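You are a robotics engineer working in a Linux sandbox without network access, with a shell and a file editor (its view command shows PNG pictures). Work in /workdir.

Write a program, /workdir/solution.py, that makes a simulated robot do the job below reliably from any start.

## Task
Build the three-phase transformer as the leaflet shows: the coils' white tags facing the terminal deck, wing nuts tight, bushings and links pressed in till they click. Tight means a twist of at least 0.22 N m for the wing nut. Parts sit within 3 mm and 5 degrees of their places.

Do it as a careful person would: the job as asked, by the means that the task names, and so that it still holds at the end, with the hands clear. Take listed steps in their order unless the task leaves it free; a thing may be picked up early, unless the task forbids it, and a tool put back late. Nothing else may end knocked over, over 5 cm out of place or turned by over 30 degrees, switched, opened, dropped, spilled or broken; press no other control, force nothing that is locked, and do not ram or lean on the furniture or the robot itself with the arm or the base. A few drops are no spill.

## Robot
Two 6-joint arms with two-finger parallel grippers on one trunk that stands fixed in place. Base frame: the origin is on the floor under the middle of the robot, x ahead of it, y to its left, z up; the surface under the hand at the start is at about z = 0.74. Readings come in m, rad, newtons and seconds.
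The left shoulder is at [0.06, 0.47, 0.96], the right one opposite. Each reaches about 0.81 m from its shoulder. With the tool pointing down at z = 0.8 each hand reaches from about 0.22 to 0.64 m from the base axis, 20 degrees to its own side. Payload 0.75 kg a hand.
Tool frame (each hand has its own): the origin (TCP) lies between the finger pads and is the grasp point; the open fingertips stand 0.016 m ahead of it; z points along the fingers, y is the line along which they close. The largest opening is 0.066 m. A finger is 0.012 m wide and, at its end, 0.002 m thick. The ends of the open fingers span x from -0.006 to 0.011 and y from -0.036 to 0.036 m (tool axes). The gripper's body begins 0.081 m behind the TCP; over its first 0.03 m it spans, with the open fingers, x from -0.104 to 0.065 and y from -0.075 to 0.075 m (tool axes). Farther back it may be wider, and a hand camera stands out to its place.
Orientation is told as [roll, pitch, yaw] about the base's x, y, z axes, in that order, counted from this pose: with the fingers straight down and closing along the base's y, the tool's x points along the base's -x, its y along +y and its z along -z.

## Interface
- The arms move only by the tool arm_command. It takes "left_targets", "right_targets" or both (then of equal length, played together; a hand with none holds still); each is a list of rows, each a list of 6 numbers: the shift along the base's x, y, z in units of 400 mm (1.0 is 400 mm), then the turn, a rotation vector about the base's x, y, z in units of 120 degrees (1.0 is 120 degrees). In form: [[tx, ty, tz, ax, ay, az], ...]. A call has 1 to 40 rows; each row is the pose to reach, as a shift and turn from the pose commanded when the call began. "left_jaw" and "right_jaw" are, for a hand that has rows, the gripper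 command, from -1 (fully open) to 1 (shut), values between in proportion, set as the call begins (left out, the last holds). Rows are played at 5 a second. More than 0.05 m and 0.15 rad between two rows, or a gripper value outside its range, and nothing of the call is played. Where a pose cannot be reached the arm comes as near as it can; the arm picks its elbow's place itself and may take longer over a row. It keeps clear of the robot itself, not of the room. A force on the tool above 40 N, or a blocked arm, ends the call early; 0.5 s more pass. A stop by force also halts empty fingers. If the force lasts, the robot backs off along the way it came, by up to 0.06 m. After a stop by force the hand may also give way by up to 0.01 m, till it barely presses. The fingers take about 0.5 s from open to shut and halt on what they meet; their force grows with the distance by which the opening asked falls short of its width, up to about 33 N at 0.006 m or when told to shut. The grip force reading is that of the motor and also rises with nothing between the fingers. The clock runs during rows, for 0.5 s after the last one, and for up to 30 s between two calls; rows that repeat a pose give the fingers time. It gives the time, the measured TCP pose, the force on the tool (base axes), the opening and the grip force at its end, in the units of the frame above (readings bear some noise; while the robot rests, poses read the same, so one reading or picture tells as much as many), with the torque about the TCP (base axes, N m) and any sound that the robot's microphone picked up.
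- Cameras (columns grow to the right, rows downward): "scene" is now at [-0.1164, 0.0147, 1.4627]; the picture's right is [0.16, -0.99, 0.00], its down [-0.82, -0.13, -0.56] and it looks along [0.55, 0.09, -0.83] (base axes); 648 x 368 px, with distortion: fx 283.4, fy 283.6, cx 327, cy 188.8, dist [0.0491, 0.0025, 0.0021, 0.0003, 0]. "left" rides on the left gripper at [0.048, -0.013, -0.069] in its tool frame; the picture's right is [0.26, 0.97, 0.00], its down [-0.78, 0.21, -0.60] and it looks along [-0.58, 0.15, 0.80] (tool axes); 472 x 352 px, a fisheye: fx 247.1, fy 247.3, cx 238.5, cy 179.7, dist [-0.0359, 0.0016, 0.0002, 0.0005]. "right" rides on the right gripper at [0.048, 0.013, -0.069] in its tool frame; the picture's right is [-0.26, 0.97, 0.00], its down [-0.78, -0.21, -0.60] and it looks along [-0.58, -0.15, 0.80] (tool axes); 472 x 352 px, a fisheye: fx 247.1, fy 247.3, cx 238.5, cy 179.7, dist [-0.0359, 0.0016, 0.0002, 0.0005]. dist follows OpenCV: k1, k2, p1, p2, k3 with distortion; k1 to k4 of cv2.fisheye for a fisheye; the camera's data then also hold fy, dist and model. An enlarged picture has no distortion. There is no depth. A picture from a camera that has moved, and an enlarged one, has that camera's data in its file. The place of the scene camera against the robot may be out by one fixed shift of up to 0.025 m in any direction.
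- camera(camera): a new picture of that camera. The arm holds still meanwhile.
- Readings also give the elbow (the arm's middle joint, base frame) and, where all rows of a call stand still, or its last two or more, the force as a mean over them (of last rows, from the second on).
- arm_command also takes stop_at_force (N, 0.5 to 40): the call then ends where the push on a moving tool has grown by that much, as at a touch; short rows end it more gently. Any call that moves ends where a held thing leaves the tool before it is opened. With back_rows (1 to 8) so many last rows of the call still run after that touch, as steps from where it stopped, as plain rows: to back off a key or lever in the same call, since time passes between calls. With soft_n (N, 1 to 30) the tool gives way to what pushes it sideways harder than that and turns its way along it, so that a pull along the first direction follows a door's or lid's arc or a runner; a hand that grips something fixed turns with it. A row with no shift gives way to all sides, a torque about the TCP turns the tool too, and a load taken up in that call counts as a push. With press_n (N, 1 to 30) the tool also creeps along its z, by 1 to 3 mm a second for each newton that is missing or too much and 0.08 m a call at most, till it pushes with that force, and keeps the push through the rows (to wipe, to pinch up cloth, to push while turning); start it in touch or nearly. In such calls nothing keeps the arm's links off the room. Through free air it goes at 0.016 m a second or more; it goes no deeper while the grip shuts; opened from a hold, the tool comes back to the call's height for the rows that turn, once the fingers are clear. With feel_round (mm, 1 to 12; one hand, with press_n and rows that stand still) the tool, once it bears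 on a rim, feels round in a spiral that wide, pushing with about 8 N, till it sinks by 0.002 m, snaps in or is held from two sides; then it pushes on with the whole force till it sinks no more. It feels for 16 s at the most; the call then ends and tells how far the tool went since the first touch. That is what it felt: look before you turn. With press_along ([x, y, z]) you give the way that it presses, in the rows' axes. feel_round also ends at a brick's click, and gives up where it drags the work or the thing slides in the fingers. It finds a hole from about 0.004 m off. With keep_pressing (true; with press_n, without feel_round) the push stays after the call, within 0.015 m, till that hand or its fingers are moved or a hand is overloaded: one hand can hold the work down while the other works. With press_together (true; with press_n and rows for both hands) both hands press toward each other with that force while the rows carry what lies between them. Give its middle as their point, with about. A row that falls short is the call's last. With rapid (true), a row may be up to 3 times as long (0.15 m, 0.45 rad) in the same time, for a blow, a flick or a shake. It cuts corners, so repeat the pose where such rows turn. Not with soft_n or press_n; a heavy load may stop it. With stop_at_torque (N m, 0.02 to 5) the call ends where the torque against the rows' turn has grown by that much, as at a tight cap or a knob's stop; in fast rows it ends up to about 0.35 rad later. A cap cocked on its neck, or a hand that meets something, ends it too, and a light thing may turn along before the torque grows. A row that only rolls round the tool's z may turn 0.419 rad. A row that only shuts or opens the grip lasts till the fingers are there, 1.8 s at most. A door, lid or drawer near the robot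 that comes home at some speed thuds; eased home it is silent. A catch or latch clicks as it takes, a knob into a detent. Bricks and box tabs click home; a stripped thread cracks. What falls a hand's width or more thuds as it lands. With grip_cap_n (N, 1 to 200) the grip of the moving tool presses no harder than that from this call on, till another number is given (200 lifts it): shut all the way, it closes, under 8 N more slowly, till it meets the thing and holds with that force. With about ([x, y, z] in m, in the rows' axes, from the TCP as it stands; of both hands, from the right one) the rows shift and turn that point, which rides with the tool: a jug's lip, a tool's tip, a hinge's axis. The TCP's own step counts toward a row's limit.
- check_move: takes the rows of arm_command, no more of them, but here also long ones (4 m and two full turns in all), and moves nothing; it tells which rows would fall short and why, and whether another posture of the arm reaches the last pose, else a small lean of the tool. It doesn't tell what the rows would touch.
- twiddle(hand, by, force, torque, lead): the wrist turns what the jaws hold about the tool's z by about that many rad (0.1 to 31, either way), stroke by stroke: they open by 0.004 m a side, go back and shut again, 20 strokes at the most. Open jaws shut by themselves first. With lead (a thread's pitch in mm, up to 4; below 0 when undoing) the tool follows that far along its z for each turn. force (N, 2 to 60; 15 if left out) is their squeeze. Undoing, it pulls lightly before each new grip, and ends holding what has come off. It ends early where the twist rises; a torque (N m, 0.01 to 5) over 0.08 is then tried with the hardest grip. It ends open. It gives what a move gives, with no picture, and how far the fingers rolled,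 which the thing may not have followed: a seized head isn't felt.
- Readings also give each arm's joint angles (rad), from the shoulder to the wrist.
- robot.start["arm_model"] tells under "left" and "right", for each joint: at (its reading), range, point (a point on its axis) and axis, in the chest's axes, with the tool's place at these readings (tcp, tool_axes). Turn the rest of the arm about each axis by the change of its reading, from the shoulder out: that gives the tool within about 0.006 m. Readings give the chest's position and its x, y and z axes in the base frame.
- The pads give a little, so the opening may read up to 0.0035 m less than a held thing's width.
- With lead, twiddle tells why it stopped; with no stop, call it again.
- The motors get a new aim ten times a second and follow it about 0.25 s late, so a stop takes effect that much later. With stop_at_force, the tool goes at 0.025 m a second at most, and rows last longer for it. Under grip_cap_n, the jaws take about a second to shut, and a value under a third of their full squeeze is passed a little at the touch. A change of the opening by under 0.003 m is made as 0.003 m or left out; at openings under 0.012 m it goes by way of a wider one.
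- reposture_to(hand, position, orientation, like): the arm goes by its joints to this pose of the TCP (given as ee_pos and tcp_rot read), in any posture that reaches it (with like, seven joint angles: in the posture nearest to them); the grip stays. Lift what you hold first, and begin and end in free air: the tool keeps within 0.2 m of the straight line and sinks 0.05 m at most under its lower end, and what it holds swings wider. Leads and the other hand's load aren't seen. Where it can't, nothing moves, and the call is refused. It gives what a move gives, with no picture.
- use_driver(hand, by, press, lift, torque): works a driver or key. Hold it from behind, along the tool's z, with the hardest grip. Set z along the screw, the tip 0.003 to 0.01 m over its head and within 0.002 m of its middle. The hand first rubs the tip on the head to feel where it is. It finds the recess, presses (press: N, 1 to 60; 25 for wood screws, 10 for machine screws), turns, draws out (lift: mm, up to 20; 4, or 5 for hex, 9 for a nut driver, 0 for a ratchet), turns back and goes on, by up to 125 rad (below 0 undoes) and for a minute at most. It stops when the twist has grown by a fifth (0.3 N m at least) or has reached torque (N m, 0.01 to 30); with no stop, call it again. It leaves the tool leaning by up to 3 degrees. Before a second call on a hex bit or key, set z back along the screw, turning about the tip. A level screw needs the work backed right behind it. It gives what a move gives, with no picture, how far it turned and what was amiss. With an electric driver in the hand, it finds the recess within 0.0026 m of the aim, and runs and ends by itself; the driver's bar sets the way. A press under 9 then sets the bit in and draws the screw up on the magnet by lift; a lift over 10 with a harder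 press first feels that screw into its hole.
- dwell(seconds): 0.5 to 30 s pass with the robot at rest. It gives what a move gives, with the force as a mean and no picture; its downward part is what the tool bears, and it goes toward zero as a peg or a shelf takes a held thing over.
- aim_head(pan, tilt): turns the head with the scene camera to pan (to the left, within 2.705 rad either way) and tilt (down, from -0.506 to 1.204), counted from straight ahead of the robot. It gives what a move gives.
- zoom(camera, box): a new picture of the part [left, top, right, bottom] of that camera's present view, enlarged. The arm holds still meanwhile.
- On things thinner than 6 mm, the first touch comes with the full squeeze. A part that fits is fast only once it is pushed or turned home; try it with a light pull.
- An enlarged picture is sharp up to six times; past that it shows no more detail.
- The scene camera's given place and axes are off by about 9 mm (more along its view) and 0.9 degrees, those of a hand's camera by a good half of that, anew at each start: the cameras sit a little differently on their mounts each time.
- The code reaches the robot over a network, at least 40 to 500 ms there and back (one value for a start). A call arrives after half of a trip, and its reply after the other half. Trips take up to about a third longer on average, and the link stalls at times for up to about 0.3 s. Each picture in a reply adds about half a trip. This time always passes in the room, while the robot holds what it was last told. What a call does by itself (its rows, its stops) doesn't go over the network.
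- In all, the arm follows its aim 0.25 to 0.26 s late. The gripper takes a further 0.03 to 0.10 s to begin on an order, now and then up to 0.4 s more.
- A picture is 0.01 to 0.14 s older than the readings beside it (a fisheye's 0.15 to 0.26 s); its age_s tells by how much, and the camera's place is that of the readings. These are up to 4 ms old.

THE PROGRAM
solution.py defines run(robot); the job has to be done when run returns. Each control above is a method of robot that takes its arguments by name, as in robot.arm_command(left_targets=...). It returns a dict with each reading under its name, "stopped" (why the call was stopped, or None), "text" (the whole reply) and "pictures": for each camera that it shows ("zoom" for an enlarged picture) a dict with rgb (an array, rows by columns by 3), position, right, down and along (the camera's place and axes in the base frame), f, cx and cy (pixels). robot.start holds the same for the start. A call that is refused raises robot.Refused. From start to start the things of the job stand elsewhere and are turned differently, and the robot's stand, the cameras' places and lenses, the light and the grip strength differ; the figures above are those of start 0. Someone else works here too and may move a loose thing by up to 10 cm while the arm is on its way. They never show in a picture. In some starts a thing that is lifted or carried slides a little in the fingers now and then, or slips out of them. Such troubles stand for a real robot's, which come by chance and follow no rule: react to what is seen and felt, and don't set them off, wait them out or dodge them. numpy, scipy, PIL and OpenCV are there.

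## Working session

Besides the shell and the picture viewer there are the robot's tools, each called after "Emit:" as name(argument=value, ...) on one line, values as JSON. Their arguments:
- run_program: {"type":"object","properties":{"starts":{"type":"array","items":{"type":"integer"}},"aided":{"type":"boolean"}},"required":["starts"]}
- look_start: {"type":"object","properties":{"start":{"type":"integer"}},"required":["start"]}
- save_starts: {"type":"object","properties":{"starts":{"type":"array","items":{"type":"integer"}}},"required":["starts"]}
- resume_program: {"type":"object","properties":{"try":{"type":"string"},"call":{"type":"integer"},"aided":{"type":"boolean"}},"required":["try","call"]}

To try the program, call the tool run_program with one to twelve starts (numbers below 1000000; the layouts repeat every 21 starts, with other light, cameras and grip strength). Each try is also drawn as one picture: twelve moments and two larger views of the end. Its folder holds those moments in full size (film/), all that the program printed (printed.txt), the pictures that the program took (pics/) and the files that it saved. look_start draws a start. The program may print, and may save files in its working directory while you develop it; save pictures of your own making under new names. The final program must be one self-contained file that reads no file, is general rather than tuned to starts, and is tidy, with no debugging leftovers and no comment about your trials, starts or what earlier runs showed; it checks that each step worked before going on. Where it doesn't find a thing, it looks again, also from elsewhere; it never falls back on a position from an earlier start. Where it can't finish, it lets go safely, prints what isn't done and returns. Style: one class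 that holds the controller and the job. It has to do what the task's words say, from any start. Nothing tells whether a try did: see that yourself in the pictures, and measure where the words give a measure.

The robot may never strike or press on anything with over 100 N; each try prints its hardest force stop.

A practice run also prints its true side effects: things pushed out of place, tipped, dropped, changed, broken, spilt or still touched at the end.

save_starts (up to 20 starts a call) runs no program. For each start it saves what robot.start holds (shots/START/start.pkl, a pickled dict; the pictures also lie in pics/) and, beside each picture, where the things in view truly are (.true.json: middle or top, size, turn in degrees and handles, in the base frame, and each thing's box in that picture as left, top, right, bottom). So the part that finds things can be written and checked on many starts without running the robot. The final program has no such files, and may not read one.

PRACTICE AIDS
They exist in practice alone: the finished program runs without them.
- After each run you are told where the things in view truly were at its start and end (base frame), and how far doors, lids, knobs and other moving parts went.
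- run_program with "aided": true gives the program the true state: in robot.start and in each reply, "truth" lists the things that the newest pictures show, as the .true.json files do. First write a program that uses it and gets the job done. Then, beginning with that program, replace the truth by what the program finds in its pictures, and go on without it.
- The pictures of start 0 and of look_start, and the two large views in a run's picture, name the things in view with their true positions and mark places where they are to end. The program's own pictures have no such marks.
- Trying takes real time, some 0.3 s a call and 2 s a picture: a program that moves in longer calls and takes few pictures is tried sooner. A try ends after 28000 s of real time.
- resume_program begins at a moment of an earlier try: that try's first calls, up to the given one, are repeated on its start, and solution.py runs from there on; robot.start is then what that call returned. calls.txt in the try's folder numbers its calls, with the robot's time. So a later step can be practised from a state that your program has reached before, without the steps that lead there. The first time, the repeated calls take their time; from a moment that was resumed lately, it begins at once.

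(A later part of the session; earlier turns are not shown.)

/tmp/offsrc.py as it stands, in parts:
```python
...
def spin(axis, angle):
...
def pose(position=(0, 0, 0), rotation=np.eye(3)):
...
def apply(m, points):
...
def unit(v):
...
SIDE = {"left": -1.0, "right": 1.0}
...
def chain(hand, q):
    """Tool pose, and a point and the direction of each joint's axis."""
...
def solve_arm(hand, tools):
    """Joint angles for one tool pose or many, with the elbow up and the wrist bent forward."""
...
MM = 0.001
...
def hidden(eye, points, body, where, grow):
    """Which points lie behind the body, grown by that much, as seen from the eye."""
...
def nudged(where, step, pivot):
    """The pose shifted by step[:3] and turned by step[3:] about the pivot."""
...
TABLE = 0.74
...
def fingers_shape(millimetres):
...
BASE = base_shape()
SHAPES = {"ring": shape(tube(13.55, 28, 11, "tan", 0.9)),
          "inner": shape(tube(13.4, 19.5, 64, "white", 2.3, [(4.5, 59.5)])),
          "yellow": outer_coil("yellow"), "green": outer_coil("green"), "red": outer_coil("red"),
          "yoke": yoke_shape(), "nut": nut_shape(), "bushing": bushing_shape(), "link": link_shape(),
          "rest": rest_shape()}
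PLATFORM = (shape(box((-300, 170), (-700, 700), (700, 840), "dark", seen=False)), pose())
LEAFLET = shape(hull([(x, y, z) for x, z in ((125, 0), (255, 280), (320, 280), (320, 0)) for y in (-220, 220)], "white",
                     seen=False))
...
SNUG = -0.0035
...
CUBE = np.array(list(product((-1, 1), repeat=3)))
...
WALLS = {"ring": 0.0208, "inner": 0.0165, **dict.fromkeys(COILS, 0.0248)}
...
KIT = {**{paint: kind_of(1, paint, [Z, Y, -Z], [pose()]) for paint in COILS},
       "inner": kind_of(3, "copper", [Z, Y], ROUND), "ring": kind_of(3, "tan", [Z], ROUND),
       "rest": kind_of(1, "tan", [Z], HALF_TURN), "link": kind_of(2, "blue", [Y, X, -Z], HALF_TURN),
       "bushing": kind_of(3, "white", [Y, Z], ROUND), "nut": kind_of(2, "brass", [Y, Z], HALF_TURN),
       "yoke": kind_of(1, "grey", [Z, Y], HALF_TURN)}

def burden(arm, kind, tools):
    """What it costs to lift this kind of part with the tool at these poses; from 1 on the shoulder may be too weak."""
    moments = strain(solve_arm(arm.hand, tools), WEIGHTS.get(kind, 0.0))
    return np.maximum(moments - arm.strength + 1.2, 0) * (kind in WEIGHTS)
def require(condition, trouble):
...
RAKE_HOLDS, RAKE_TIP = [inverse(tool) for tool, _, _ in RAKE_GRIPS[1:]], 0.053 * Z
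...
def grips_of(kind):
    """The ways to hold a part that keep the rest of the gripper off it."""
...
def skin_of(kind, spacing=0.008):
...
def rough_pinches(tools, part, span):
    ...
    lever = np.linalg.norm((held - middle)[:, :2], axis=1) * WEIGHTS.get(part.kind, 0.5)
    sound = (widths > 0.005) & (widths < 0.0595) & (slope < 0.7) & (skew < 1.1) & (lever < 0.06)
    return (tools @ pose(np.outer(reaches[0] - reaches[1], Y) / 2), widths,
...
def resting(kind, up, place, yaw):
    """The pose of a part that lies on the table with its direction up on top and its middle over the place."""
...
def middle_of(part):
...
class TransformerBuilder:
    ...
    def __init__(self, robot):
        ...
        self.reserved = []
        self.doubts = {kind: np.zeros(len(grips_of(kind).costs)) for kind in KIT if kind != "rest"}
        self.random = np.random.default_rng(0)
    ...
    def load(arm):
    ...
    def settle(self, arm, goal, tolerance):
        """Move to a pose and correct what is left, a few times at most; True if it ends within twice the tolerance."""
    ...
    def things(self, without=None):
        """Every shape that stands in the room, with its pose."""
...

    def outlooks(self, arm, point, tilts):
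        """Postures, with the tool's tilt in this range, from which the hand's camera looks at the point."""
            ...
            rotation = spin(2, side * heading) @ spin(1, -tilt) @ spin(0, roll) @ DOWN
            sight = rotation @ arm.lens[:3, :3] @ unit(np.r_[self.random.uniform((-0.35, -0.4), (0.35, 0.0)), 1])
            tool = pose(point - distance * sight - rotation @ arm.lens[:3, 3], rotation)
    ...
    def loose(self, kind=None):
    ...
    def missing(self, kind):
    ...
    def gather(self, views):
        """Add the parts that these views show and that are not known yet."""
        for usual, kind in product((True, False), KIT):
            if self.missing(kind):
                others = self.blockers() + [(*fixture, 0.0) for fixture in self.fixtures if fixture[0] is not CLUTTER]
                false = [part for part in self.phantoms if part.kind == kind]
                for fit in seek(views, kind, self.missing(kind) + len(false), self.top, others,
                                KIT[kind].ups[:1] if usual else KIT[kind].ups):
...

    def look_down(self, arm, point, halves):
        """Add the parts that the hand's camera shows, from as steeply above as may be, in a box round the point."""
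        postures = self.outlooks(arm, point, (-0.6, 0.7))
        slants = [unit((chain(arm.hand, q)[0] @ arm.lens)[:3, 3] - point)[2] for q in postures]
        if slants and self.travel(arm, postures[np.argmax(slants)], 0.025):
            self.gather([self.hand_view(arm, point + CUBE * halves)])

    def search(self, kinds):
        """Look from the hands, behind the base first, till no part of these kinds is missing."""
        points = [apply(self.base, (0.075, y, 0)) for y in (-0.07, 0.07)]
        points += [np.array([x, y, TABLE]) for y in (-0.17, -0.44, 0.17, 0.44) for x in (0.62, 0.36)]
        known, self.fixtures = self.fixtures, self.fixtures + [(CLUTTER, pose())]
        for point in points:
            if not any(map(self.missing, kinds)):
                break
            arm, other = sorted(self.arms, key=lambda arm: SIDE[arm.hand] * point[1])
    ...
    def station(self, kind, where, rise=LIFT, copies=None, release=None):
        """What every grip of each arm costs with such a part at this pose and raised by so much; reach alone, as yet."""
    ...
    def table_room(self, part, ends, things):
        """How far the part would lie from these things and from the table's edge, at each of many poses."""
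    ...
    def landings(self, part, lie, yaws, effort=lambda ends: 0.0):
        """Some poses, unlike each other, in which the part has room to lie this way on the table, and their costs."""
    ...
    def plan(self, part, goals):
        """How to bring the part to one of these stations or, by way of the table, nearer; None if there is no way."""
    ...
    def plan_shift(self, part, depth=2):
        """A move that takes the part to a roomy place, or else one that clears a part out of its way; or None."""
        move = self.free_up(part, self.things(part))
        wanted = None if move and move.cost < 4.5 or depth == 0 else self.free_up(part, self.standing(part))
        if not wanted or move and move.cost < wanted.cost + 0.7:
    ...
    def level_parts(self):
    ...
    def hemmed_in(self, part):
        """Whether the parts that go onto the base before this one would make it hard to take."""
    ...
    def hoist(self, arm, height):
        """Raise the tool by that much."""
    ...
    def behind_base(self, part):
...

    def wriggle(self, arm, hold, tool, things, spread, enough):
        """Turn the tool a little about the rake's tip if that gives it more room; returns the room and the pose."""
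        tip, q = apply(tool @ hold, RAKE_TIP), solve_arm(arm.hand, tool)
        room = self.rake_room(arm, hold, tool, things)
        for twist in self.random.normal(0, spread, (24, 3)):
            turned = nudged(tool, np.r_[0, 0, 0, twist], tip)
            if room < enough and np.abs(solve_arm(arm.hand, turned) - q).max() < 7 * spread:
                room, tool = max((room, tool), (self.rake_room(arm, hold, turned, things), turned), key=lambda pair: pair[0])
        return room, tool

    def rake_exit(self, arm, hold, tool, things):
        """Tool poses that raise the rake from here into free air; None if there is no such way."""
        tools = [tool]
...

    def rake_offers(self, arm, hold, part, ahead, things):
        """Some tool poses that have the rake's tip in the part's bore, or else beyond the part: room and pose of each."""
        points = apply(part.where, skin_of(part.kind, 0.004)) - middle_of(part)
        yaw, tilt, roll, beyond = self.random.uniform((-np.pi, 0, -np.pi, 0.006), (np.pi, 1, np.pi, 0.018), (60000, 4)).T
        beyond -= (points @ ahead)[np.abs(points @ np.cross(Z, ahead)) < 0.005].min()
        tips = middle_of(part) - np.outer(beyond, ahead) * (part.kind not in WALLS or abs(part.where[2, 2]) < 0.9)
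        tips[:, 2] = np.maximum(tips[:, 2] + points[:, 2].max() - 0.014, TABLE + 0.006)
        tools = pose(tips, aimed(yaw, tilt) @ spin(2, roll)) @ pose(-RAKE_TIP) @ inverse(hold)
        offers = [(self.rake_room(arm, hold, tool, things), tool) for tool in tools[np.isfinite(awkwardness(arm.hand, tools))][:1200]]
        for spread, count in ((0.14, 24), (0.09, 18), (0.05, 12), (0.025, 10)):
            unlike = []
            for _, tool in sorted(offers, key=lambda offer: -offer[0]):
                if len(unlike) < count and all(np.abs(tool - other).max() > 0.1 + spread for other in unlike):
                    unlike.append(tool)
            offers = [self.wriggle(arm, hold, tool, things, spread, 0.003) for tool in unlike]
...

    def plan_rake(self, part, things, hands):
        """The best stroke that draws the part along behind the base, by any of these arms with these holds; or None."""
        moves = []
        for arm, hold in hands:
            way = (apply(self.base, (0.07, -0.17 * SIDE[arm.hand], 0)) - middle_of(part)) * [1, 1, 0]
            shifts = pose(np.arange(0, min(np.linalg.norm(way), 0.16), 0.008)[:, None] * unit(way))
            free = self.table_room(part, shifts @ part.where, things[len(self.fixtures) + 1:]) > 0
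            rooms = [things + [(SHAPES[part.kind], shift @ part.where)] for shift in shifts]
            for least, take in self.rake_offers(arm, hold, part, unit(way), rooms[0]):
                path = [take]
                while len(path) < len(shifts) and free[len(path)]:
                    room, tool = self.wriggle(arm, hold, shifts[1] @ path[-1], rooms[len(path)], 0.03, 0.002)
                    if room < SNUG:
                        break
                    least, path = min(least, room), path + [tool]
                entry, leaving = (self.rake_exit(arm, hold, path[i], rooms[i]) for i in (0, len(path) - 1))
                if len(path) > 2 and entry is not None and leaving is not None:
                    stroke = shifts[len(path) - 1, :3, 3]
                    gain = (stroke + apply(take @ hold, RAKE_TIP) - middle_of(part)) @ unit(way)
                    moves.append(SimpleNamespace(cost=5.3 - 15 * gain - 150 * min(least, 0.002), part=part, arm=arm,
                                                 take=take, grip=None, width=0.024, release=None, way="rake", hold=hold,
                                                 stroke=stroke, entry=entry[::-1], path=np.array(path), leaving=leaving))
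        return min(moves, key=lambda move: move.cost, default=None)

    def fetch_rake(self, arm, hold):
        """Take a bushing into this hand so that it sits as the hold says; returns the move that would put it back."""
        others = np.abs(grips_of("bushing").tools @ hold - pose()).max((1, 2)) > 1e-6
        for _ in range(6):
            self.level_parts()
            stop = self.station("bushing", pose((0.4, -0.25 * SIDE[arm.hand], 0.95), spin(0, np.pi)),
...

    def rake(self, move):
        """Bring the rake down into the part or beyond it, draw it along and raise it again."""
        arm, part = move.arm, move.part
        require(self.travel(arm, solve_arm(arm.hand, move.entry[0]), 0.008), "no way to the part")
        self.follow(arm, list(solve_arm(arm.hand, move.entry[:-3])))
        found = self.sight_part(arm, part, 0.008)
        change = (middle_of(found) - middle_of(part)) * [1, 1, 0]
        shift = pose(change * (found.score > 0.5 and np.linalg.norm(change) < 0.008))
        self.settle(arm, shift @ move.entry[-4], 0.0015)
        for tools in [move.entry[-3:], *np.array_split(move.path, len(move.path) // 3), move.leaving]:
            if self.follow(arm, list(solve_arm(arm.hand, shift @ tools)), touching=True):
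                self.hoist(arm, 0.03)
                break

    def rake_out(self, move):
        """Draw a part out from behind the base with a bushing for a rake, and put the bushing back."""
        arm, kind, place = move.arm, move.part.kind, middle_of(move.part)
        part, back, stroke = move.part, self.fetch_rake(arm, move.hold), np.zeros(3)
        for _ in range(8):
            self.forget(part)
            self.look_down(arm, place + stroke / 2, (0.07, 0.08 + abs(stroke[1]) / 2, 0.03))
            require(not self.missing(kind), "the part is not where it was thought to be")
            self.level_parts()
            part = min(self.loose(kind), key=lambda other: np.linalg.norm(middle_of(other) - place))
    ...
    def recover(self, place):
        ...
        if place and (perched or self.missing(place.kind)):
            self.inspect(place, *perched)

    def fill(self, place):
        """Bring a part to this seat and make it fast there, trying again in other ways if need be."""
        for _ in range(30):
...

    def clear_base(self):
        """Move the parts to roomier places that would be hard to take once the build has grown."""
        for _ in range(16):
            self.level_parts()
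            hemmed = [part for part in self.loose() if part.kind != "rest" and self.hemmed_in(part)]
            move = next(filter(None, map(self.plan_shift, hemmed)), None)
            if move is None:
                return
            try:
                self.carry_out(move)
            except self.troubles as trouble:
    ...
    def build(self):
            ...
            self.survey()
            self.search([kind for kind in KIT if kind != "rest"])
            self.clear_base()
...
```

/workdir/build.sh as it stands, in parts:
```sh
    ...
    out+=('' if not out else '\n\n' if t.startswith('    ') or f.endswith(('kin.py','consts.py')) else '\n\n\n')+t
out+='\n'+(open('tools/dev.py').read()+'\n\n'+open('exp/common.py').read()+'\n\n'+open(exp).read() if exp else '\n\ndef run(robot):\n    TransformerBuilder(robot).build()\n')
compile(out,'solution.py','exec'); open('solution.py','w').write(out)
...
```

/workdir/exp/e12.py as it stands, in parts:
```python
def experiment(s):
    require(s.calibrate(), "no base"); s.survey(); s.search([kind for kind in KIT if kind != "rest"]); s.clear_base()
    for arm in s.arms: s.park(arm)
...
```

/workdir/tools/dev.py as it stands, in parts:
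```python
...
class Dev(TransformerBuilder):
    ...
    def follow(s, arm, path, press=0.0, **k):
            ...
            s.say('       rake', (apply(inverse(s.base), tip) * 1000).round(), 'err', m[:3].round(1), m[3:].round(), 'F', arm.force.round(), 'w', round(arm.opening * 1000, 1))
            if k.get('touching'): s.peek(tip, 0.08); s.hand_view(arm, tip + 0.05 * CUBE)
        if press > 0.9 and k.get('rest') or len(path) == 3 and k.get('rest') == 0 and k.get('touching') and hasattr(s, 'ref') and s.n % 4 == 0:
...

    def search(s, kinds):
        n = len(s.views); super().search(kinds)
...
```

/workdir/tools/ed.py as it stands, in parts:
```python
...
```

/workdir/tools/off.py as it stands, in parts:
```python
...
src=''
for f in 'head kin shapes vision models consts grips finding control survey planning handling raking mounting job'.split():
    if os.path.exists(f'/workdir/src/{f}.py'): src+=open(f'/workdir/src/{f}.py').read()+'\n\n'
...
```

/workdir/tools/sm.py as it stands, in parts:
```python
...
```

```bash
cd /workdir/tools; cat > e_.py <<'EOF'
from ed import *
sub('control','def outlooks(self, arm, point, tilts):','def outlooks(self, arm, point, tilts, field=0.35):')
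sub('control','self.random.uniform((-0.35, -0.4), (0.35, 0.0))','self.random.uniform((-field, -0.4), (field, 0.0))')
cut('survey','    def look_down','    def search','''    def look_down(self, arm, point, halves):
        """Add the parts that the hand's camera shows in a box round the point, seen steeply and past what is in the way."""
        probes = point + np.array(list(product((-0.4, 0, 0.4), np.linspace(-0.6, 0.6, 7), [0]))) * halves

        def merit(q):
            tool = chain(arm.hand, q)[0]
            eye, covers = (tool @ arm.lens)[:3, 3], [(BASE, self.base), (fingers_shape(round(arm.opening / MM)), tool)]
            covers += [(SHAPES[arm.held.kind], tool @ arm.grip)] if arm.held else []
            return unit(eye - point)[2] - np.any([hidden(eye, probes, *cover, 0.002) for cover in covers], 0).mean()

        postures = self.outlooks(arm, point, (-0.6, 0.7), 0.6 if arm.held else 0.35)
        if len(postures) and self.travel(arm, max(postures, key=merit), 0.025):
            self.gather([self.hand_view(arm, point + CUBE * halves)])

''')
sub('grips','sound = (widths > 0.005) & (widths < 0.0595) & (slope < 0.7) & (skew < 1.1) & (lever < 0.06)',
 '''widest = 0.028 if part.kind == "bushing" else 0.0595
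    sound = (widths > 0.005) & (widths < widest) & (slope < 0.7) & (skew < 1.1) & (lever < 0.06)''')
sub('planning','move and move.cost < 4.5 or depth == 0','move and move.cost < 3.5 or depth == 0')
sub('job','''            self.inspect(place, *perched)

''','''            self.inspect(place, *perched)
        self.search(LOOSE_KINDS)

''')
sub('job','self.search([kind for kind in KIT if kind != "rest"])','self.search(LOOSE_KINDS)')
sub('control','for kind in KIT if kind != "rest"}','for kind in LOOSE_KINDS}')
sub('consts','''

def burden(''','''LOOSE_KINDS = [kind for kind in KIT if kind != "rest"]


def burden(''')
cut('job','    def clear_base','            try:','''    def clear_base(self):
        """Move the parts to roomier places that would be hard to take once the build has grown."""
        for _ in range(20):
            self.level_parts()
            hemmed = [part for part in self.loose() if part.kind != "rest" and self.hemmed_in(part)]
            hemmed += 3 * [part for part in hemmed if self.behind_base(part)]
            move = next(filter(None, map(self.plan_shift, hemmed)), None)
            if move is None:
                return
''')
cut('raking','    def wriggle','    def rake_exit','''    def wriggle(self, arm, hold, tool, things, spread, enough):
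        """Turn the tool a little about the rake's tip if that gives it more room; returns the room and the pose."""
        tip, q = apply(tool @ hold, RAKE_TIP), solve_arm(arm.hand, tool)
        room = self.rake_room(arm, hold, tool, things)
        for twist in self.random.normal(0, spread, (30, 3)) * self.random.uniform(0.4, 1.8, (30, 1)):
            turned = nudged(tool, np.r_[0, 0, 0, twist], tip)
            if room < enough and np.abs(solve_arm(arm.hand, turned) - q).max() < 7 * spread:
                other = self.rake_room(arm, hold, turned, things)
                room, tool = (other, turned) if other > room else (room, tool)
        return room, tool

''')
cut('raking','    def rake_offers','        tools = pose(tips','''    def rake_offers(self, arm, hold, part, ahead, things):
        """Some tool poses that have the rake's tip in the part's bore, or else beyond the part: room and pose of each.

        It goes deep into an inner coil, which would topple if it were drawn by its rim.
        """
        points = apply(part.where, skin_of(part.kind, 0.004)) - middle_of(part)
        hooked = part.kind in WALLS and abs(part.where[2, 2]) > 0.9
        deep = hooked and part.kind == "inner"
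        highest = (np.pi, 0.05 if deep else 1.0, np.pi, 0.018)
        yaw, tilt, roll, beyond = self.random.uniform((-np.pi, 0, -np.pi, 0.005), highest, (60000, 4)).T
        beyond -= (points @ ahead)[np.abs(points @ np.cross(Z, ahead)) < 0.005].min()
        tips = middle_of(part) - np.outer(beyond, ahead) * (not hooked)
        tips[:, 2] = np.maximum(tips[:, 2] + points[:, 2].max() - (0.033 if deep else 0.014 if hooked else 0.024), TABLE + 0.006)
''')
cut('raking','    def plan_rake','    def fetch_rake','''    def plan_rake(self, part, things, hands):
        """The best stroke that moves the part along behind the base, by any of these arms with these holds; or None."""
        moves, middle = [], middle_of(part)
        for (arm, hold), side in product(hands, (1, -1)):
            way = (apply(self.base, (0.07, 0.17 * side, 0)) - middle) * [1, 1, 0]
            if side == SIDE[arm.hand] and side * middle[1] < -0.005:
                continue
            shifts = pose(np.arange(0, min(np.linalg.norm(way), 0.16), 0.006)[:, None] * unit(way))
            free = self.table_room(part, shifts @ part.where, things[len(self.fixtures) + 1:]) > 0.002
            rooms = [things + [(SHAPES[part.kind], shift @ part.where)] for shift in shifts]
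            for least, take in self.rake_offers(arm, hold, part, unit(way), rooms[0]):
                path = [take]
                while len(path) < len(shifts) and free[len(path)]:
                    room, tool = self.wriggle(arm, hold, shifts[1] @ path[-1], rooms[len(path)], 0.03, min(least + 0.001, 0.002))
                    if room < SNUG:
                        break
                    least, path = min(least, room), path + [tool]
                stroke, before = shifts[len(path) - 1, :3, 3], middle - apply(take @ hold, RAKE_TIP)
                gain = abs(middle[1] + stroke[1]) - abs(middle[1])
                cost = 5.3 - 15 * (gain - before @ unit(way)) - 150 * min(least, 0.002)
                if gain > 0.011 and all(cost < move.cost for move in moves):
                    entry, leaving = (self.rake_exit(arm, hold, path[i], rooms[i]) for i in (0, len(path) - 1))
                    if entry is not None and leaving is not None:
                        moves.append(SimpleNamespace(cost=cost, part=part, arm=arm, take=take, grip=None, width=0.024,
                                                     release=None, way="rake", hold=hold, stroke=stroke,
                                                     entry=entry[::-1], path=np.array(path), leaving=leaving))
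        return moves[-1] if moves else None

''')
cut('raking','    def rake(self, move)','    def rake_out','''    def rake(self, move):
        """Bring the rake down into the part or beyond it, draw it along and raise it again."""
        arm, part = move.arm, move.part
        top = apply(part.where, SHAPES[part.kind].corners)[:, 2].max()
        above = max(sum(apply(tool @ move.hold, RAKE_TIP)[2] > top + 0.003 for tool in move.entry), 1)
        require(self.travel(arm, solve_arm(arm.hand, move.entry[0]), 0.008), "no way to the part")
        self.follow(arm, list(solve_arm(arm.hand, move.entry[:above])))
        found = self.sight_part(arm, part, 0.008)
        change = (middle_of(found) - middle_of(part)) * [1, 1, 0]
        shift = pose(change * (found.score > 0.5 and np.linalg.norm(change) < 0.008))
        self.settle(arm, shift @ move.entry[above - 1], 0.0012)
        tools = shift @ np.concatenate([move.entry[above:], move.path])
        for reached, leg in enumerate(np.split(tools, np.arange(2, len(tools), 3))):
            stopped = self.follow(arm, list(solve_arm(arm.hand, leg)))
            if stopped or np.linalg.norm((self.tool(arm) - leg[-1])[:3, 3]) > 0.016:
                return self.hoist(arm, 0.045)
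        self.follow(arm, list(solve_arm(arm.hand, shift @ move.leaving)))

''')
sub('raking','for reached, leg in enumerate(np.split(tools, np.arange(2, len(tools), 3))):','for leg in np.split(tools, np.arange(2, len(tools), 3)):')
sub('raking','''0.03))
            require(not self.missing(kind)''','''0.03))
            if self.missing(kind):
                self.survey()
            require(not self.missing(kind)''')
sub('tools/dev.py',"if k.get('touching'): s.peek(tip, 0.08); s.hand_view(arm, tip + 0.05 * CUBE)","if len(path) in (2, 3) and s.n % 2: s.peek(tip, 0.08); s.hand_view(arm, tip + 0.05 * CUBE)")
sub('exp/e12.py','[kind for kind in KIT if kind != "rest"]','LOOSE_KINDS')
EOF
python e_.py; cat > t_.py <<'EOF'
from off import *
import sys
def state(run,v):
    s=at('032_start11',58); V=pickle.load(open(f'/workdir/runs/{run}/views.pkl','rb'))[v]
    s.base=V['base']; s.fixtures=[PLATFORM,(LEAFLET,s.base)]
    s.parts=[SimpleNamespace(kind=p['kind'],where=p['where'],perch=None,seat=None) for p in V['parts']]
    s.level_parts(); return s
for run,v,kind in [[('034_start11',26,'nut')]*3,[('034_start19',26,'inner'),('034_start19',67,'inner'),('034_start14',26,'red')]][int(sys.argv[1])]:
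    s=state(run,v); s.random=np.random.default_rng()
    p=[p for p in s.loose(kind) if s.behind_base(p)][0]
    t=time.time(); m=s.plan_shift(p)
    if not m: print('none',time.time()-t); continue
    print(getattr(m,'way','lift'),m.part.kind,(middle_of(m.part)*1000).round(),m.arm.hand,f'{m.cost:.1f}',desc(m.take),desc(m.take@getattr(m,'hold',pose())),None if m.stroke is None else (m.stroke*1000).round(),f'{time.time()-t:.0f}s',flush=True)
EOF
(timeout 570 python t_.py 0 > /tmp/a.txt 2>&1 &  timeout 570 python t_.py 1 > /tmp/b.txt 2>&1; wait); cat /tmp/a.txt /tmp/b.txt | cut -c1-200
```

```text
rake nut [622.  43. 748.] left 5.8 h-14t63 h-16t18 [ 1. 12. -0.] 106s
rake nut [622.  43. 748.] left 5.7 h-11t58 h-7t13 [ 1. 12. -0.] 104s
rake nut [622.  43. 748.] left 5.8 h-13t58 h-6t13 [ 1. 12. -0.] 95s
hook red [632. 140. 768.] left 1.4 h-30t30 h-30t30 [-75. 130.   0.] 87s
rake inner [645. -17. 760.] left 5.4 h-42t42F h-98t37 [ -1. -48.  -0.] 105s
lift bushing [ 642. -177.  753.] right 0.7 h51t21F h51t21F None 124s
```

```bash
cd /workdir; ./build.sh exp/e12.py
python -c "import ast;ast.parse(open('solution.py').read())"
```

```text
(no output)
```

Emit:
run_program(starts=[11,14,19,0])

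```text
start 11: the program crashed; ended at 275 s after 90 calls; force stops 0; side effects: none; picture: runs/035_start11/film.png
truly, at the start (base frame, m): end ring middle [0.54, 0.207, 0.745], turned -93.0 degrees; inner coil middle [0.351, 0.1, 0.772], turned 173.0 degrees; yellow outer coil middle [0.632, 0.209, 0.768], turned -176.0 degrees; end ring middle [0.702, 0.351, 0.745], turned -131.0 degrees; inner coil middle [0.341, -0.014, 0.772], turned -80.0 degrees; green outer coil middle [0.589, 0.409, 0.768], turned 89.0 degrees; end ring middle [0.273, 0.185, 0.745], turned -171.0 degrees; inner coil middle [0.418, 0.49, 0.772], turned 98.0 degrees; red outer coil middle [0.465, 0.336, 0.768], turned -51.0 degrees; top yoke middle [0.314, -0.293, 0.75], turned -97.0 degrees; plug-in bushing middle [0.55, -0.239, 0.753], turned 126.0 degrees; plug-in bushing middle [0.48, -0.177, 0.753], turned 80.0 degrees; plug-in bushing middle [0.49, -0.436, 0.753], turned 176.0 degrees; wing nut middle [0.621, 0.037, 0.748], turned 56.0 degrees; star link middle [0.419, 0.049, 0.747], turned 114.0 degrees; wing nut middle [0.388, -0.262, 0.748], turned -93.0 degrees
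truly, at the end (base frame, m): end ring middle [0.54, 0.207, 0.745], turned -93.0 degrees; inner coil middle [0.351, 0.1, 0.772], turned 173.0 degrees; yellow outer coil middle [0.632, 0.209, 0.768], turned -176.0 degrees; end ring middle [0.702, 0.351, 0.745], turned -131.0 degrees; inner coil middle [0.341, -0.014, 0.772], turned -80.0 degrees; green outer coil middle [0.589, 0.409, 0.768], turned 89.0 degrees; end ring middle [0.273, 0.185, 0.745], turned -171.0 degrees; inner coil middle [0.418, 0.49, 0.772], turned 98.0 degrees; red outer coil middle [0.465, 0.336, 0.768], turned -51.0 degrees; top yoke middle [0.314, -0.293, 0.75], turned -97.0 degrees; plug-in bushing middle [0.55, -0.239, 0.753], turned 126.0 degrees; plug-in bushing middle [0.48, -0.177, 0.753], turned 80.0 degrees; plug-in bushing middle [0.49, -0.436, 0.753], turned 176.0 degrees; wing nut middle [0.621, 0.037, 0.748], turned 56.0 degrees; star link middle [0.419, 0.049, 0.747], turned 114.0 degrees; wing nut middle [0.388, -0.262, 0.748], turned -93.0 degrees
nut: there is no bushing to rake with
nut: there is no bushing to rake with
nut: there is no bushing to rake with
nut: there is no bushing to rake with
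Traceback (most recent call last):
  File "solution.py", line 2362, in clear_base
    self.carry_out(move)
    ~~~~~~~~~~~~~~^^^^^^
  File "solution.py", line 2470, in carry_out
    return super().carry_out(m, place)
           ~~~~~~~~~~~~~~~~~^^^^^^^^^^
  File "solution.py", line 2285, in carry_out
    (self.rake_out if move.way == "rake" else self.slide_along)(move)
    ~~~~~~~~~~~~~~~~~~~~~~~~~~~~~~~~~~~~~~~~~~~~~~~~~~~~~~~~~~~^^^^^^
  File "solution.py", line 2058, in rake_out
    part, back, stroke = move.part, self.fetch_rake(arm, move.hold), np.zeros(3)
                                    ~~~~~~~~~~~~~~~^^^^^^^^^^^^^^^^
  File "solution.py", line 2028, in fetch_rake
    require(move, "there is no bushing to rake with")
    ~~~~~~~^^^^^^^^^^^^^^^^^^^^^^^^^^^^^^^^^^^^^^^^^^
  File "solution.py", line 656, in require
    raise RuntimeError(trouble)
RuntimeError: there is no bushing to rake with

During handling of the above exception, another exception occurred:

Traceback (most recent call last):
  File "solution.py", line 2556, in run
    experiment(job)
    ~~~~~~~~~~^^^^^
  File "solution.py", line 2582, in experiment
    require(s.calibrate(), "no base"); s.survey(); s.search(LOOSE_KINDS); s.clear_base()
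                                                                          ~~~~~~~~~~~~^^
  File "solution.py", line 2365, in clear_base
    self.recover(None)
    ~~~~~~~~~~~~^^^^^^
  File "solution.py", line 2512, in recover
    if s.tries > 3: raise RuntimeError('dev: enough tries')
                    ^^^^^^^^^^^^^^^^^^^^^^^^^^^^^^^^^^^^^^^
RuntimeError: dev: enough tries

start 14: the program ran to its end; ended at 496 s after 193 calls; force stops 0; side effects: none; picture: runs/035_start14/film.png
truly, at the start (base frame, m): end ring middle [0.355, 0.118, 0.745], turned 44.0 degrees; inner coil middle [0.481, 0.103, 0.772], turned -75.0 degrees; yellow outer coil middle [0.496, 0.27, 0.768], turned 132.0 degrees; end ring middle [0.359, -0.001, 0.745], turned 115.0 degrees; inner coil middle [0.515, 0.173, 0.772], turned -104.0 degrees; green outer coil middle [0.747, 0.281, 0.768], turned -125.0 degrees; end ring middle [0.296, 0.262, 0.745], turned 11.0 degrees; inner coil middle [0.626, 0.182, 0.772], turned -166.0 degrees; red outer coil middle [0.635, -0.067, 0.768], turned -149.0 degrees; top yoke middle [0.6, -0.393, 0.75], turned 20.0 degrees; plug-in bushing middle [0.365, -0.446, 0.753], turned 37.0 degrees; plug-in bushing middle [0.637, -0.178, 0.753], turned -67.0 degrees; plug-in bushing middle [0.604, -0.306, 0.753], turned 114.0 degrees; wing nut middle [0.377, -0.108, 0.748], turned -4.0 degrees; star link middle [0.379, -0.229, 0.747], turned 9.0 degrees; wing nut middle [0.366, -0.286, 0.748], turned -147.0 degrees
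truly, at the end (base frame, m): end ring middle [0.355, 0.118, 0.745], turned 44.0 degrees; inner coil middle [0.481, 0.103, 0.772], turned -75.0 degrees; yellow outer coil middle [0.496, 0.27, 0.768], turned 132.0 degrees; end ring middle [0.359, -0.001, 0.745], turned 115.0 degrees; inner coil middle [0.515, 0.173, 0.772], turned -104.0 degrees; green outer coil middle [0.747, 0.281, 0.768], turned -125.0 degrees; end ring middle [0.296, 0.262, 0.745], turned 11.0 degrees; inner coil middle [0.626, 0.182, 0.772], turned -166.0 degrees; red outer coil middle [0.645, -0.246, 0.768], turned -177.0 degrees; top yoke middle [0.6, -0.393, 0.75], turned 20.0 degrees; plug-in bushing middle [0.365, -0.446, 0.753], turned 37.0 degrees; plug-in bushing middle [0.296, -0.183, 0.753], turned 179.0 degrees; plug-in bushing middle [0.604, -0.306, 0.753], turned 114.0 degrees; wing nut middle [0.377, -0.108, 0.748], turned -4.0 degrees; star link middle [0.379, -0.229, 0.747], turned 9.0 degrees; wing nut middle [0.366, -0.286, 0.748], turned -147.0 degrees
red: the part does not sit right in the fingers

start 19: the program ran to its end; ended at 642 s after 276 calls; force stops 1, the hardest at 50 N; side effects: none; picture: runs/035_start19/film.png
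truly, at the start (base frame, m): end ring middle [0.517, 0.188, 0.745], turned 161.0 degrees; inner coil middle [0.642, 0.024, 0.772], turned 161.0 degrees; yellow outer coil middle [0.588, 0.433, 0.768], turned -39.0 degrees; end ring middle [0.357, 0.453, 0.745], turned 38.0 degrees; inner coil middle [0.421, 0.008, 0.772], turned -33.0 degrees; green outer coil middle [0.644, 0.301, 0.768], turned -102.0 degrees; end ring middle [0.348, 0.143, 0.745], turned -41.0 degrees; inner coil middle [0.49, 0.289, 0.772], turned 110.0 degrees; red outer coil middle [0.623, 0.144, 0.768], turned -88.0 degrees; top yoke middle [0.754, -0.327, 0.75], turned 164.0 degrees; plug-in bushing middle [0.366, -0.084, 0.753], turned 163.0 degrees; plug-in bushing middle [0.32, -0.182, 0.753], turned -116.0 degrees; plug-in bushing middle [0.412, -0.503, 0.753], turned -178.0 degrees; wing nut middle [0.557, -0.258, 0.748], turned -19.0 degrees; star link middle [0.639, -0.324, 0.747], turned 88.0 degrees; wing nut middle [0.586, -0.193, 0.748], turned 104.0 degrees
truly, at the end (base frame, m): end ring middle [0.517, 0.188, 0.745], turned 161.0 degrees; inner coil middle [0.653, 0.125, 0.759], turned 159.0 degrees; yellow outer coil middle [0.588, 0.433, 0.768], turned -39.0 degrees; end ring middle [0.357, 0.453, 0.745], turned 38.0 degrees; inner coil middle [0.421, 0.008, 0.772], turned -33.0 degrees; green outer coil middle [0.644, 0.301, 0.768], turned -102.0 degrees; end ring middle [0.348, 0.143, 0.745], turned -41.0 degrees; inner coil middle [0.49, 0.289, 0.772], turned 110.0 degrees; red outer coil middle [0.318, 0.021, 0.768], turned -147.0 degrees; top yoke middle [0.754, -0.327, 0.75], turned 164.0 degrees; plug-in bushing middle [0.317, 0.345, 0.753], turned 29.0 degrees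; plug-in bushing middle [0.32, -0.182, 0.753], turned -116.0 degrees; plug-in bushing middle [0.412, -0.503, 0.753], turned -178.0 degrees; wing nut middle [0.557, -0.258, 0.748], turned -19.0 degrees; star link middle [0.639, -0.324, 0.747], turned 88.0 degrees; wing nut middle [0.586, -0.193, 0.748], turned 104.0 degrees

start 0: the program ran to its end; ended at 373 s after 169 calls; force stops 0; side effects: none; picture: runs/035_start0/film.png
truly, at the start (base frame, m): end ring middle [0.421, 0.236, 0.745], turned 22.0 degrees; inner coil middle [0.503, 0.188, 0.772], turned 63.0 degrees; yellow outer coil middle [0.601, 0.123, 0.768], turned -165.0 degrees; end ring middle [0.351, 0.111, 0.745], turned 70.0 degrees; inner coil middle [0.625, 0.268, 0.772], turned 170.0 degrees; green outer coil middle [0.544, 0.402, 0.768], turned -27.0 degrees; end ring middle [0.505, 0.278, 0.745], turned -84.0 degrees; inner coil middle [0.452, 0.415, 0.772], turned -179.0 degrees; red outer coil middle [0.641, -0.012, 0.768], turned 44.0 degrees; top yoke middle [0.526, -0.48, 0.75], turned 83.0 degrees; plug-in bushing middle [0.629, -0.204, 0.753], turned -85.0 degrees; plug-in bushing middle [0.537, -0.317, 0.753], turned 82.0 degrees; plug-in bushing middle [0.37, -0.125, 0.753], turned 18.0 degrees; wing nut middle [0.623, -0.274, 0.748], turned -82.0 degrees; star link middle [0.598, -0.411, 0.747], turned -17.0 degrees; wing nut middle [0.362, -0.442, 0.748], turned -126.0 degrees
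truly, at the end (base frame, m): end ring middle [0.421, 0.236, 0.745], turned 22.0 degrees; inner coil middle [0.503, 0.188, 0.772], turned 63.0 degrees; yellow outer coil middle [0.601, 0.123, 0.768], turned -165.0 degrees; end ring middle [0.351, 0.111, 0.745], turned 70.0 degrees; inner coil middle [0.625, 0.268, 0.772], turned 170.0 degrees; green outer coil middle [0.544, 0.402, 0.768], turned -27.0 degrees; end ring middle [0.505, 0.278, 0.745], turned -84.0 degrees; inner coil middle [0.452, 0.415, 0.772], turned -179.0 degrees; red outer coil middle [0.642, -0.15, 0.768], turned 0.0 degrees; top yoke middle [0.526, -0.48, 0.75], turned 83.0 degrees; plug-in bushing middle [0.629, -0.204, 0.753], turned -85.0 degrees; plug-in bushing middle [0.386, -0.562, 0.753], turned -119.0 degrees; plug-in bushing middle [0.37, -0.125, 0.753], turned 18.0 degrees; wing nut middle [0.623, -0.274, 0.748], turned -82.0 degrees; star link middle [0.598, -0.411, 0.747], turned -17.0 degrees; wing nut middle [0.362, -0.442, 0.748], turned -126.0 degrees
```

```bash
cd /workdir; python tools/rep.py 35 0 14 19| cut -c1-260; grep -v "glide\|shut" runs/035_start19/say.txt | cut -c1-150 | grep -A200 -m1 MOVE | grep "MOVE\|RAKE\|rake\|robot\|TROUB\|LEFT\|part inner" | head -70
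```

```text
035_start0 Sred v | 370s real 808
035_start14 
  <59 v25 SURVEY missing ['bushing']> 
  <62 v26 SEARCH 1 missing []> Rbus Sred 
  <88 v34 TROUBLE red: the part does not sit right in the fingers> Sred | 493s real 1123
035_start19 Rred Sinn 
  <105 v33 TROUBLE look round inner> Sinn v Sinn v Sinn v [213:the force on the tool passed its limit at 50 N (] | 641s real 1532
[59 v25 110s] MOVE red left rough 0.9 [632. 140. 768.] h-56t56 h-116t56 [320.  20. 740.] w57 a0 M11.7/12.2
[75 v30 169s] MOVE inner left slide hook 3.3 [649.  20. 772.] h-50t45 [  0. 140.   0.] w32
[78 v31 206s]    part inner 0.82/149 [-2.8 -0.9 -2.4] [ 0.8 -0.   0. ]
[80 v32 208s]    part inner 0.79/132 [-0.1 -0.3  1.1] [0.1 0.1 0. ]
[105 v33 238s]    part inner 0.17/140 [ -8.2 -20.6   1.8] [0.1 0.6 0. ]
[105 v33 238s] TROUBLE look round inner
[106 v34 238s] MOVE inner left slide rake 6.0 [648.  45. 760.] h-29t69 [-1. 36. -0.] w24
[106 v34 238s] MOVE bushing left relay 8.1 [369. -85. 753.] h-61t21F h166t21F [343. 353. 753.] w26 a0 M10.4/12.2
[142 v46 338s] MOVE inner left slide rake 6.0 [650.  48. 760.] h-22t69 [-1. 18. -0.] w24
[142 v46 338s] MOVE bushing left relay 8.0 [315. 344. 753.] h144t16F h150t5F [343. 287. 753.] w26 a0 M5.9/12.2
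[177 v58 427s] MOVE inner left slide rake 6.1 [652.  47. 760.] h-23t73 [-2. 24. -0.] w24
[177 v58 427s] MOVE bushing left relay 8.0 [319. 297. 753.] h150t27F h149t29F [333. 317. 753.] w26 a0 M6.9/12.2
[205 v68 493s]   RAKE inner 5.9 [653.  45. 760.] h-22t72 h-30t25F [-2. 30. -0.]
[207 v68 516s]        rake [81. 31. 85.] err [0.6 0.7 0.1] [-1. -4.  2.] F [-1.  1.  1.] w 23.0
[208 v68 518s]        rake [81. 31. 43.] err [-1.3 -1.1  0.2] [ 1.  4. -3.] F [-3.  3.  2.] w 23.0
[209 v69 518s]    part inner 0.00/0 [ 0. -0.  0.] [0. 0. 0.]
[210 v69 519s]        rake [81. 31. 43.] err [-0.1 -0.9  1.2] [-2. -8. -2.] F [0. 1. 1.] w 23.0
[211 v69 520s]        rake [81. 31. 43.] err [ 0.3  1.3 -0.7] [2. 2. 7.] F [ 0. -0. -3.] w 23.0
[212 v69 521s]        rake [81. 31. 29.] err [-0.8 -2.3  4.2] [-14.  -1.  -4.] F [-13.  10.   7.] w 23.0
[213 v69 522s]    robot: arm_command ['stopped in row 2 (left hand): the force on the tool passed its limit at 50 N (the readings are from after the s
[213 v69 522s]        rake [81. 31. 15.] err [-0.6  1.2 15.8] [ 22. -75. -36.] F [-13.  12.   8.] w 23.0
[216 v71 525s]        rake [80. 32. 75.] err [-3.7  3.3 -6.6] [ 6. 10. -1.] F [ 4. -5. -5.] w 23.0
[217 v71 526s]        rake [76. 35. 75.] err [ 0.2 -0.6 -0.3] [ 0. -1. -2.] F [ 6. -5. -6.] w 23.0
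[221 v73 537s]   RAKE inner 5.9 [649.  47. 760.] h-24t67 h-18t20 [-1. 30. -0.]
[222 v73 556s]        rake [75. 35. 71.] err [-0.9 -0.9 -2.9] [-10.   5.   1.] F [0. 1. 1.] w 23.0
[223 v73 557s]        rake [75. 35. 43.] err [-0.2 -0.1  0.3] [ 5. -1. -1.] F [ 1. -1. -0.] w 23.0
[224 v74 557s]    part inner 0.00/0 [ 0.  0. -0.] [0. 0. 0.]
[225 v74 558s]        rake [75. 35. 43.] err [-0.3 -0.1 -0. ] [ 3. -0. -2.] F [ 4. -4. -5.] w 23.0
[226 v74 560s]        rake [75. 35. 29.] err [ 1.  -0.8  2.3] [-7. -5.  1.] F [-2.  2.  1.] w 23.0
[227 v74 561s]        rake [75. 35. 15.] err [ 2.9 -0.3  9.9] [ -5. -11.   6.] F [-12.  10.  10.] w 23.0
[230 v76 563s]        rake [74. 53. 15.] err [-2.  -4.6  5.1] [-12.   1.  -9.] F [-1.  2.  0.] w 23.0
[231 v76 564s]        rake [74. 65. 15.] err [ -5.8   0.4 -15.5] [19. 18. -5.] F [-5.  5.  3.] w 23.0
[234 v78 567s]        rake [74. 65. 64.] err [ 5.2  8.2 -4.9] [-0.  4. 14.] F [ 1. -0. -3.] w 23.0
[237 v80 572s]   RAKE inner 4.9 [649.  80. 760.] h-68t46 h-2t44 [-3. 54. -0.]
[238 v80 588s]        rake [77. 64. 50.] err [ 1.9 -2.   5.5] [ -4. -14.   1.] F [ 0. -0.  1.] w 23.0
[239 v80 590s]        rake [77. 64. 43.] err [-2.8  1.5 -6.5] [ 9. 15. -6.] F [ 9. -5. -4.] w 23.0
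[242 v83 590s]    part inner 0.70/72 [ 0.1 -1.1 -2.6] [ 0.1 -0.   0.3]
[243 v83 591s]        rake [77. 63. 43.] err [1.1 1.  0.6] [-5. -1.  3.] F [ 9. -5. -3.] w 23.0
[246 v85 593s]        rake [77. 63. 43.] err [ 1.2  3.4 -1.2] [ 9. -0.  4.] F [-1. -0. -2.] w 23.0
[247 v85 594s]        rake [77. 63. 43.] err [1.4 0.4 1.7] [-7. -2.  2.] F [-3.  2.  1.] w 23.0
[248 v85 595s]        rake [77. 63. 29.] err [2.3 0.8 3.4] [-4. -1.  6.] F [-0.  1.  0.] w 23.0
[249 v85 596s]        rake [77. 63. 15.] err [ 0.8  1.9 -0.2] [ 3. -2.  1.] F [-4.  1.  2.] w 23.0
[252 v87 598s]        rake [76. 81. 15.] err [-2.8 -2.4 -2.7] [-1.  5. -5.] F [ 9. -6. -4.] w 23.0
[253 v87 599s]        rake [75. 99. 15.] err [0.7 1.  0.3] [2. 3. 2.] F [ 7. -5. -4.] w 23.0
[256 v89 601s]        rake [ 73. 117.  15.] err [-1.  -0.1 -0.6] [4. 4. 1.] F [ 8. -4. -3.] w 23.0
[257 v89 603s]        rake [ 73. 117.  50.] err [1.2 2.3 0.8] [-4. -3.  0.] F [ 4. -3. -3.] w 23.0
[276 v101 641s] LEFT behind []
```

```bash
cd /workdir/tools; python vw.py 035_start19 67,69,70,71,75,76,77,78 4 0.8 raw
```

```text
(no output)
```

View /workdir/v/t0.png

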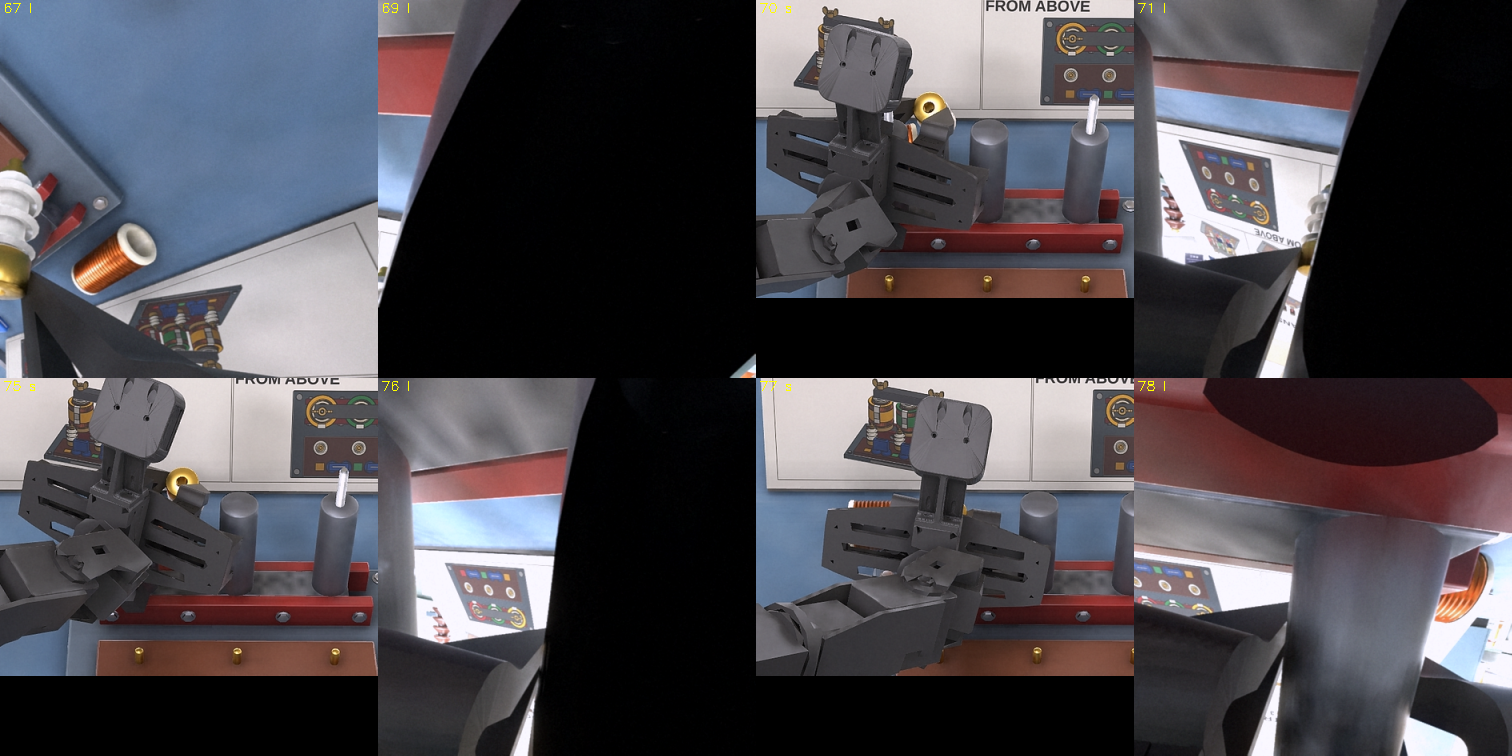

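```bash
cd /workdir/tools; ls ../runs/035_start11 | tr '\n' ' '; grep MOVE ../runs/035_start11/say.txt; cat > t_.py <<'EOF'
from off import *
import glob
n=min(int(f.split('_')[-1][:-4]) for f in glob.glob('/workdir/runs/035_start11/ckpt_*'))
s=at('035_start11',n); s.level_parts(); arm=s.arms[0]
for hold in RAKE_HOLDS:
    others = np.abs(grips_of("bushing").tools @ hold - pose()).max((1, 2)) > 1e-6
    stop = s.station("bushing", pose((0.4, -0.25 * SIDE[arm.hand], 0.95), spin(0, np.pi)), release=SimpleNamespace(cost=0.0))
    stop.costs[[other is not arm for other in s.arms]] = stop.costs[..., others] = np.inf
    stop.least = stop.costs.min(1); print('stop',stop.least.min(1),(~others).sum())
    for part in s.loose('bushing'):
        m=s.plan(part,[stop]); print(middle_of(part),m and (m.arm.hand,round(m.cost,1),m.end[:3,3]))
L=s.landings(part, resting('bushing', Y, Z, 0.0), np.arange(12)*np.pi/6)
print(sorted({tuple((apply(e,SHAPES['bushing'].middle)[:2]*100).round().astype(int).tolist()) for c,e in L}))
EOF
timeout 500 python t_.py 2>&1 | cut -c1-600
```

```text
calls.txt ckpt_58.pkl ckpt_66.pkl ckpt_74.pkl ckpt_82.pkl film film.png log.pkl pics printed.txt say.txt solution.py views.pkl [58 v25 134s] MOVE nut left slide rake 5.9 [622.  44. 748.] h-12t56 [ 1. 12. -0.] w24
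[66 v33 134s] MOVE nut left slide rake 5.8 [622.  44. 748.] h-11t50 [ 2. 18. -0.] w24
[74 v41 134s] MOVE nut left slide rake 5.7 [622.  44. 748.] h-13t58 [ 1. 12. -0.] w24
[82 v49 134s] MOVE nut left slide rake 6.0 [622.  44. 748.] h-8t48 [ 2. 18. -0.] w24
stop [0.039   inf] 1
[ 0.483 -0.171  0.753] None
[ 0.552 -0.232  0.753] None
[ 0.493 -0.43   0.753] None
stop [0.039   inf] 1
[ 0.483 -0.171  0.753] None
[ 0.552 -0.232  0.753] None
[ 0.493 -0.43   0.753] None
stop [0.02  inf] 1
[ 0.483 -0.171  0.753] None
[ 0.552 -0.232  0.753] None
[ 0.493 -0.43   0.753] None
[(30, -12), (30, -10), (32, 30), (32, 32), (34, 30), (34, 40), (34, 42), (36, 40), (38, -46), (38, 22), (38, 24), (40, -56), (40, -46), (40, 22), (40, 24), (42, -56), (48, -48), (56, -40)]
```

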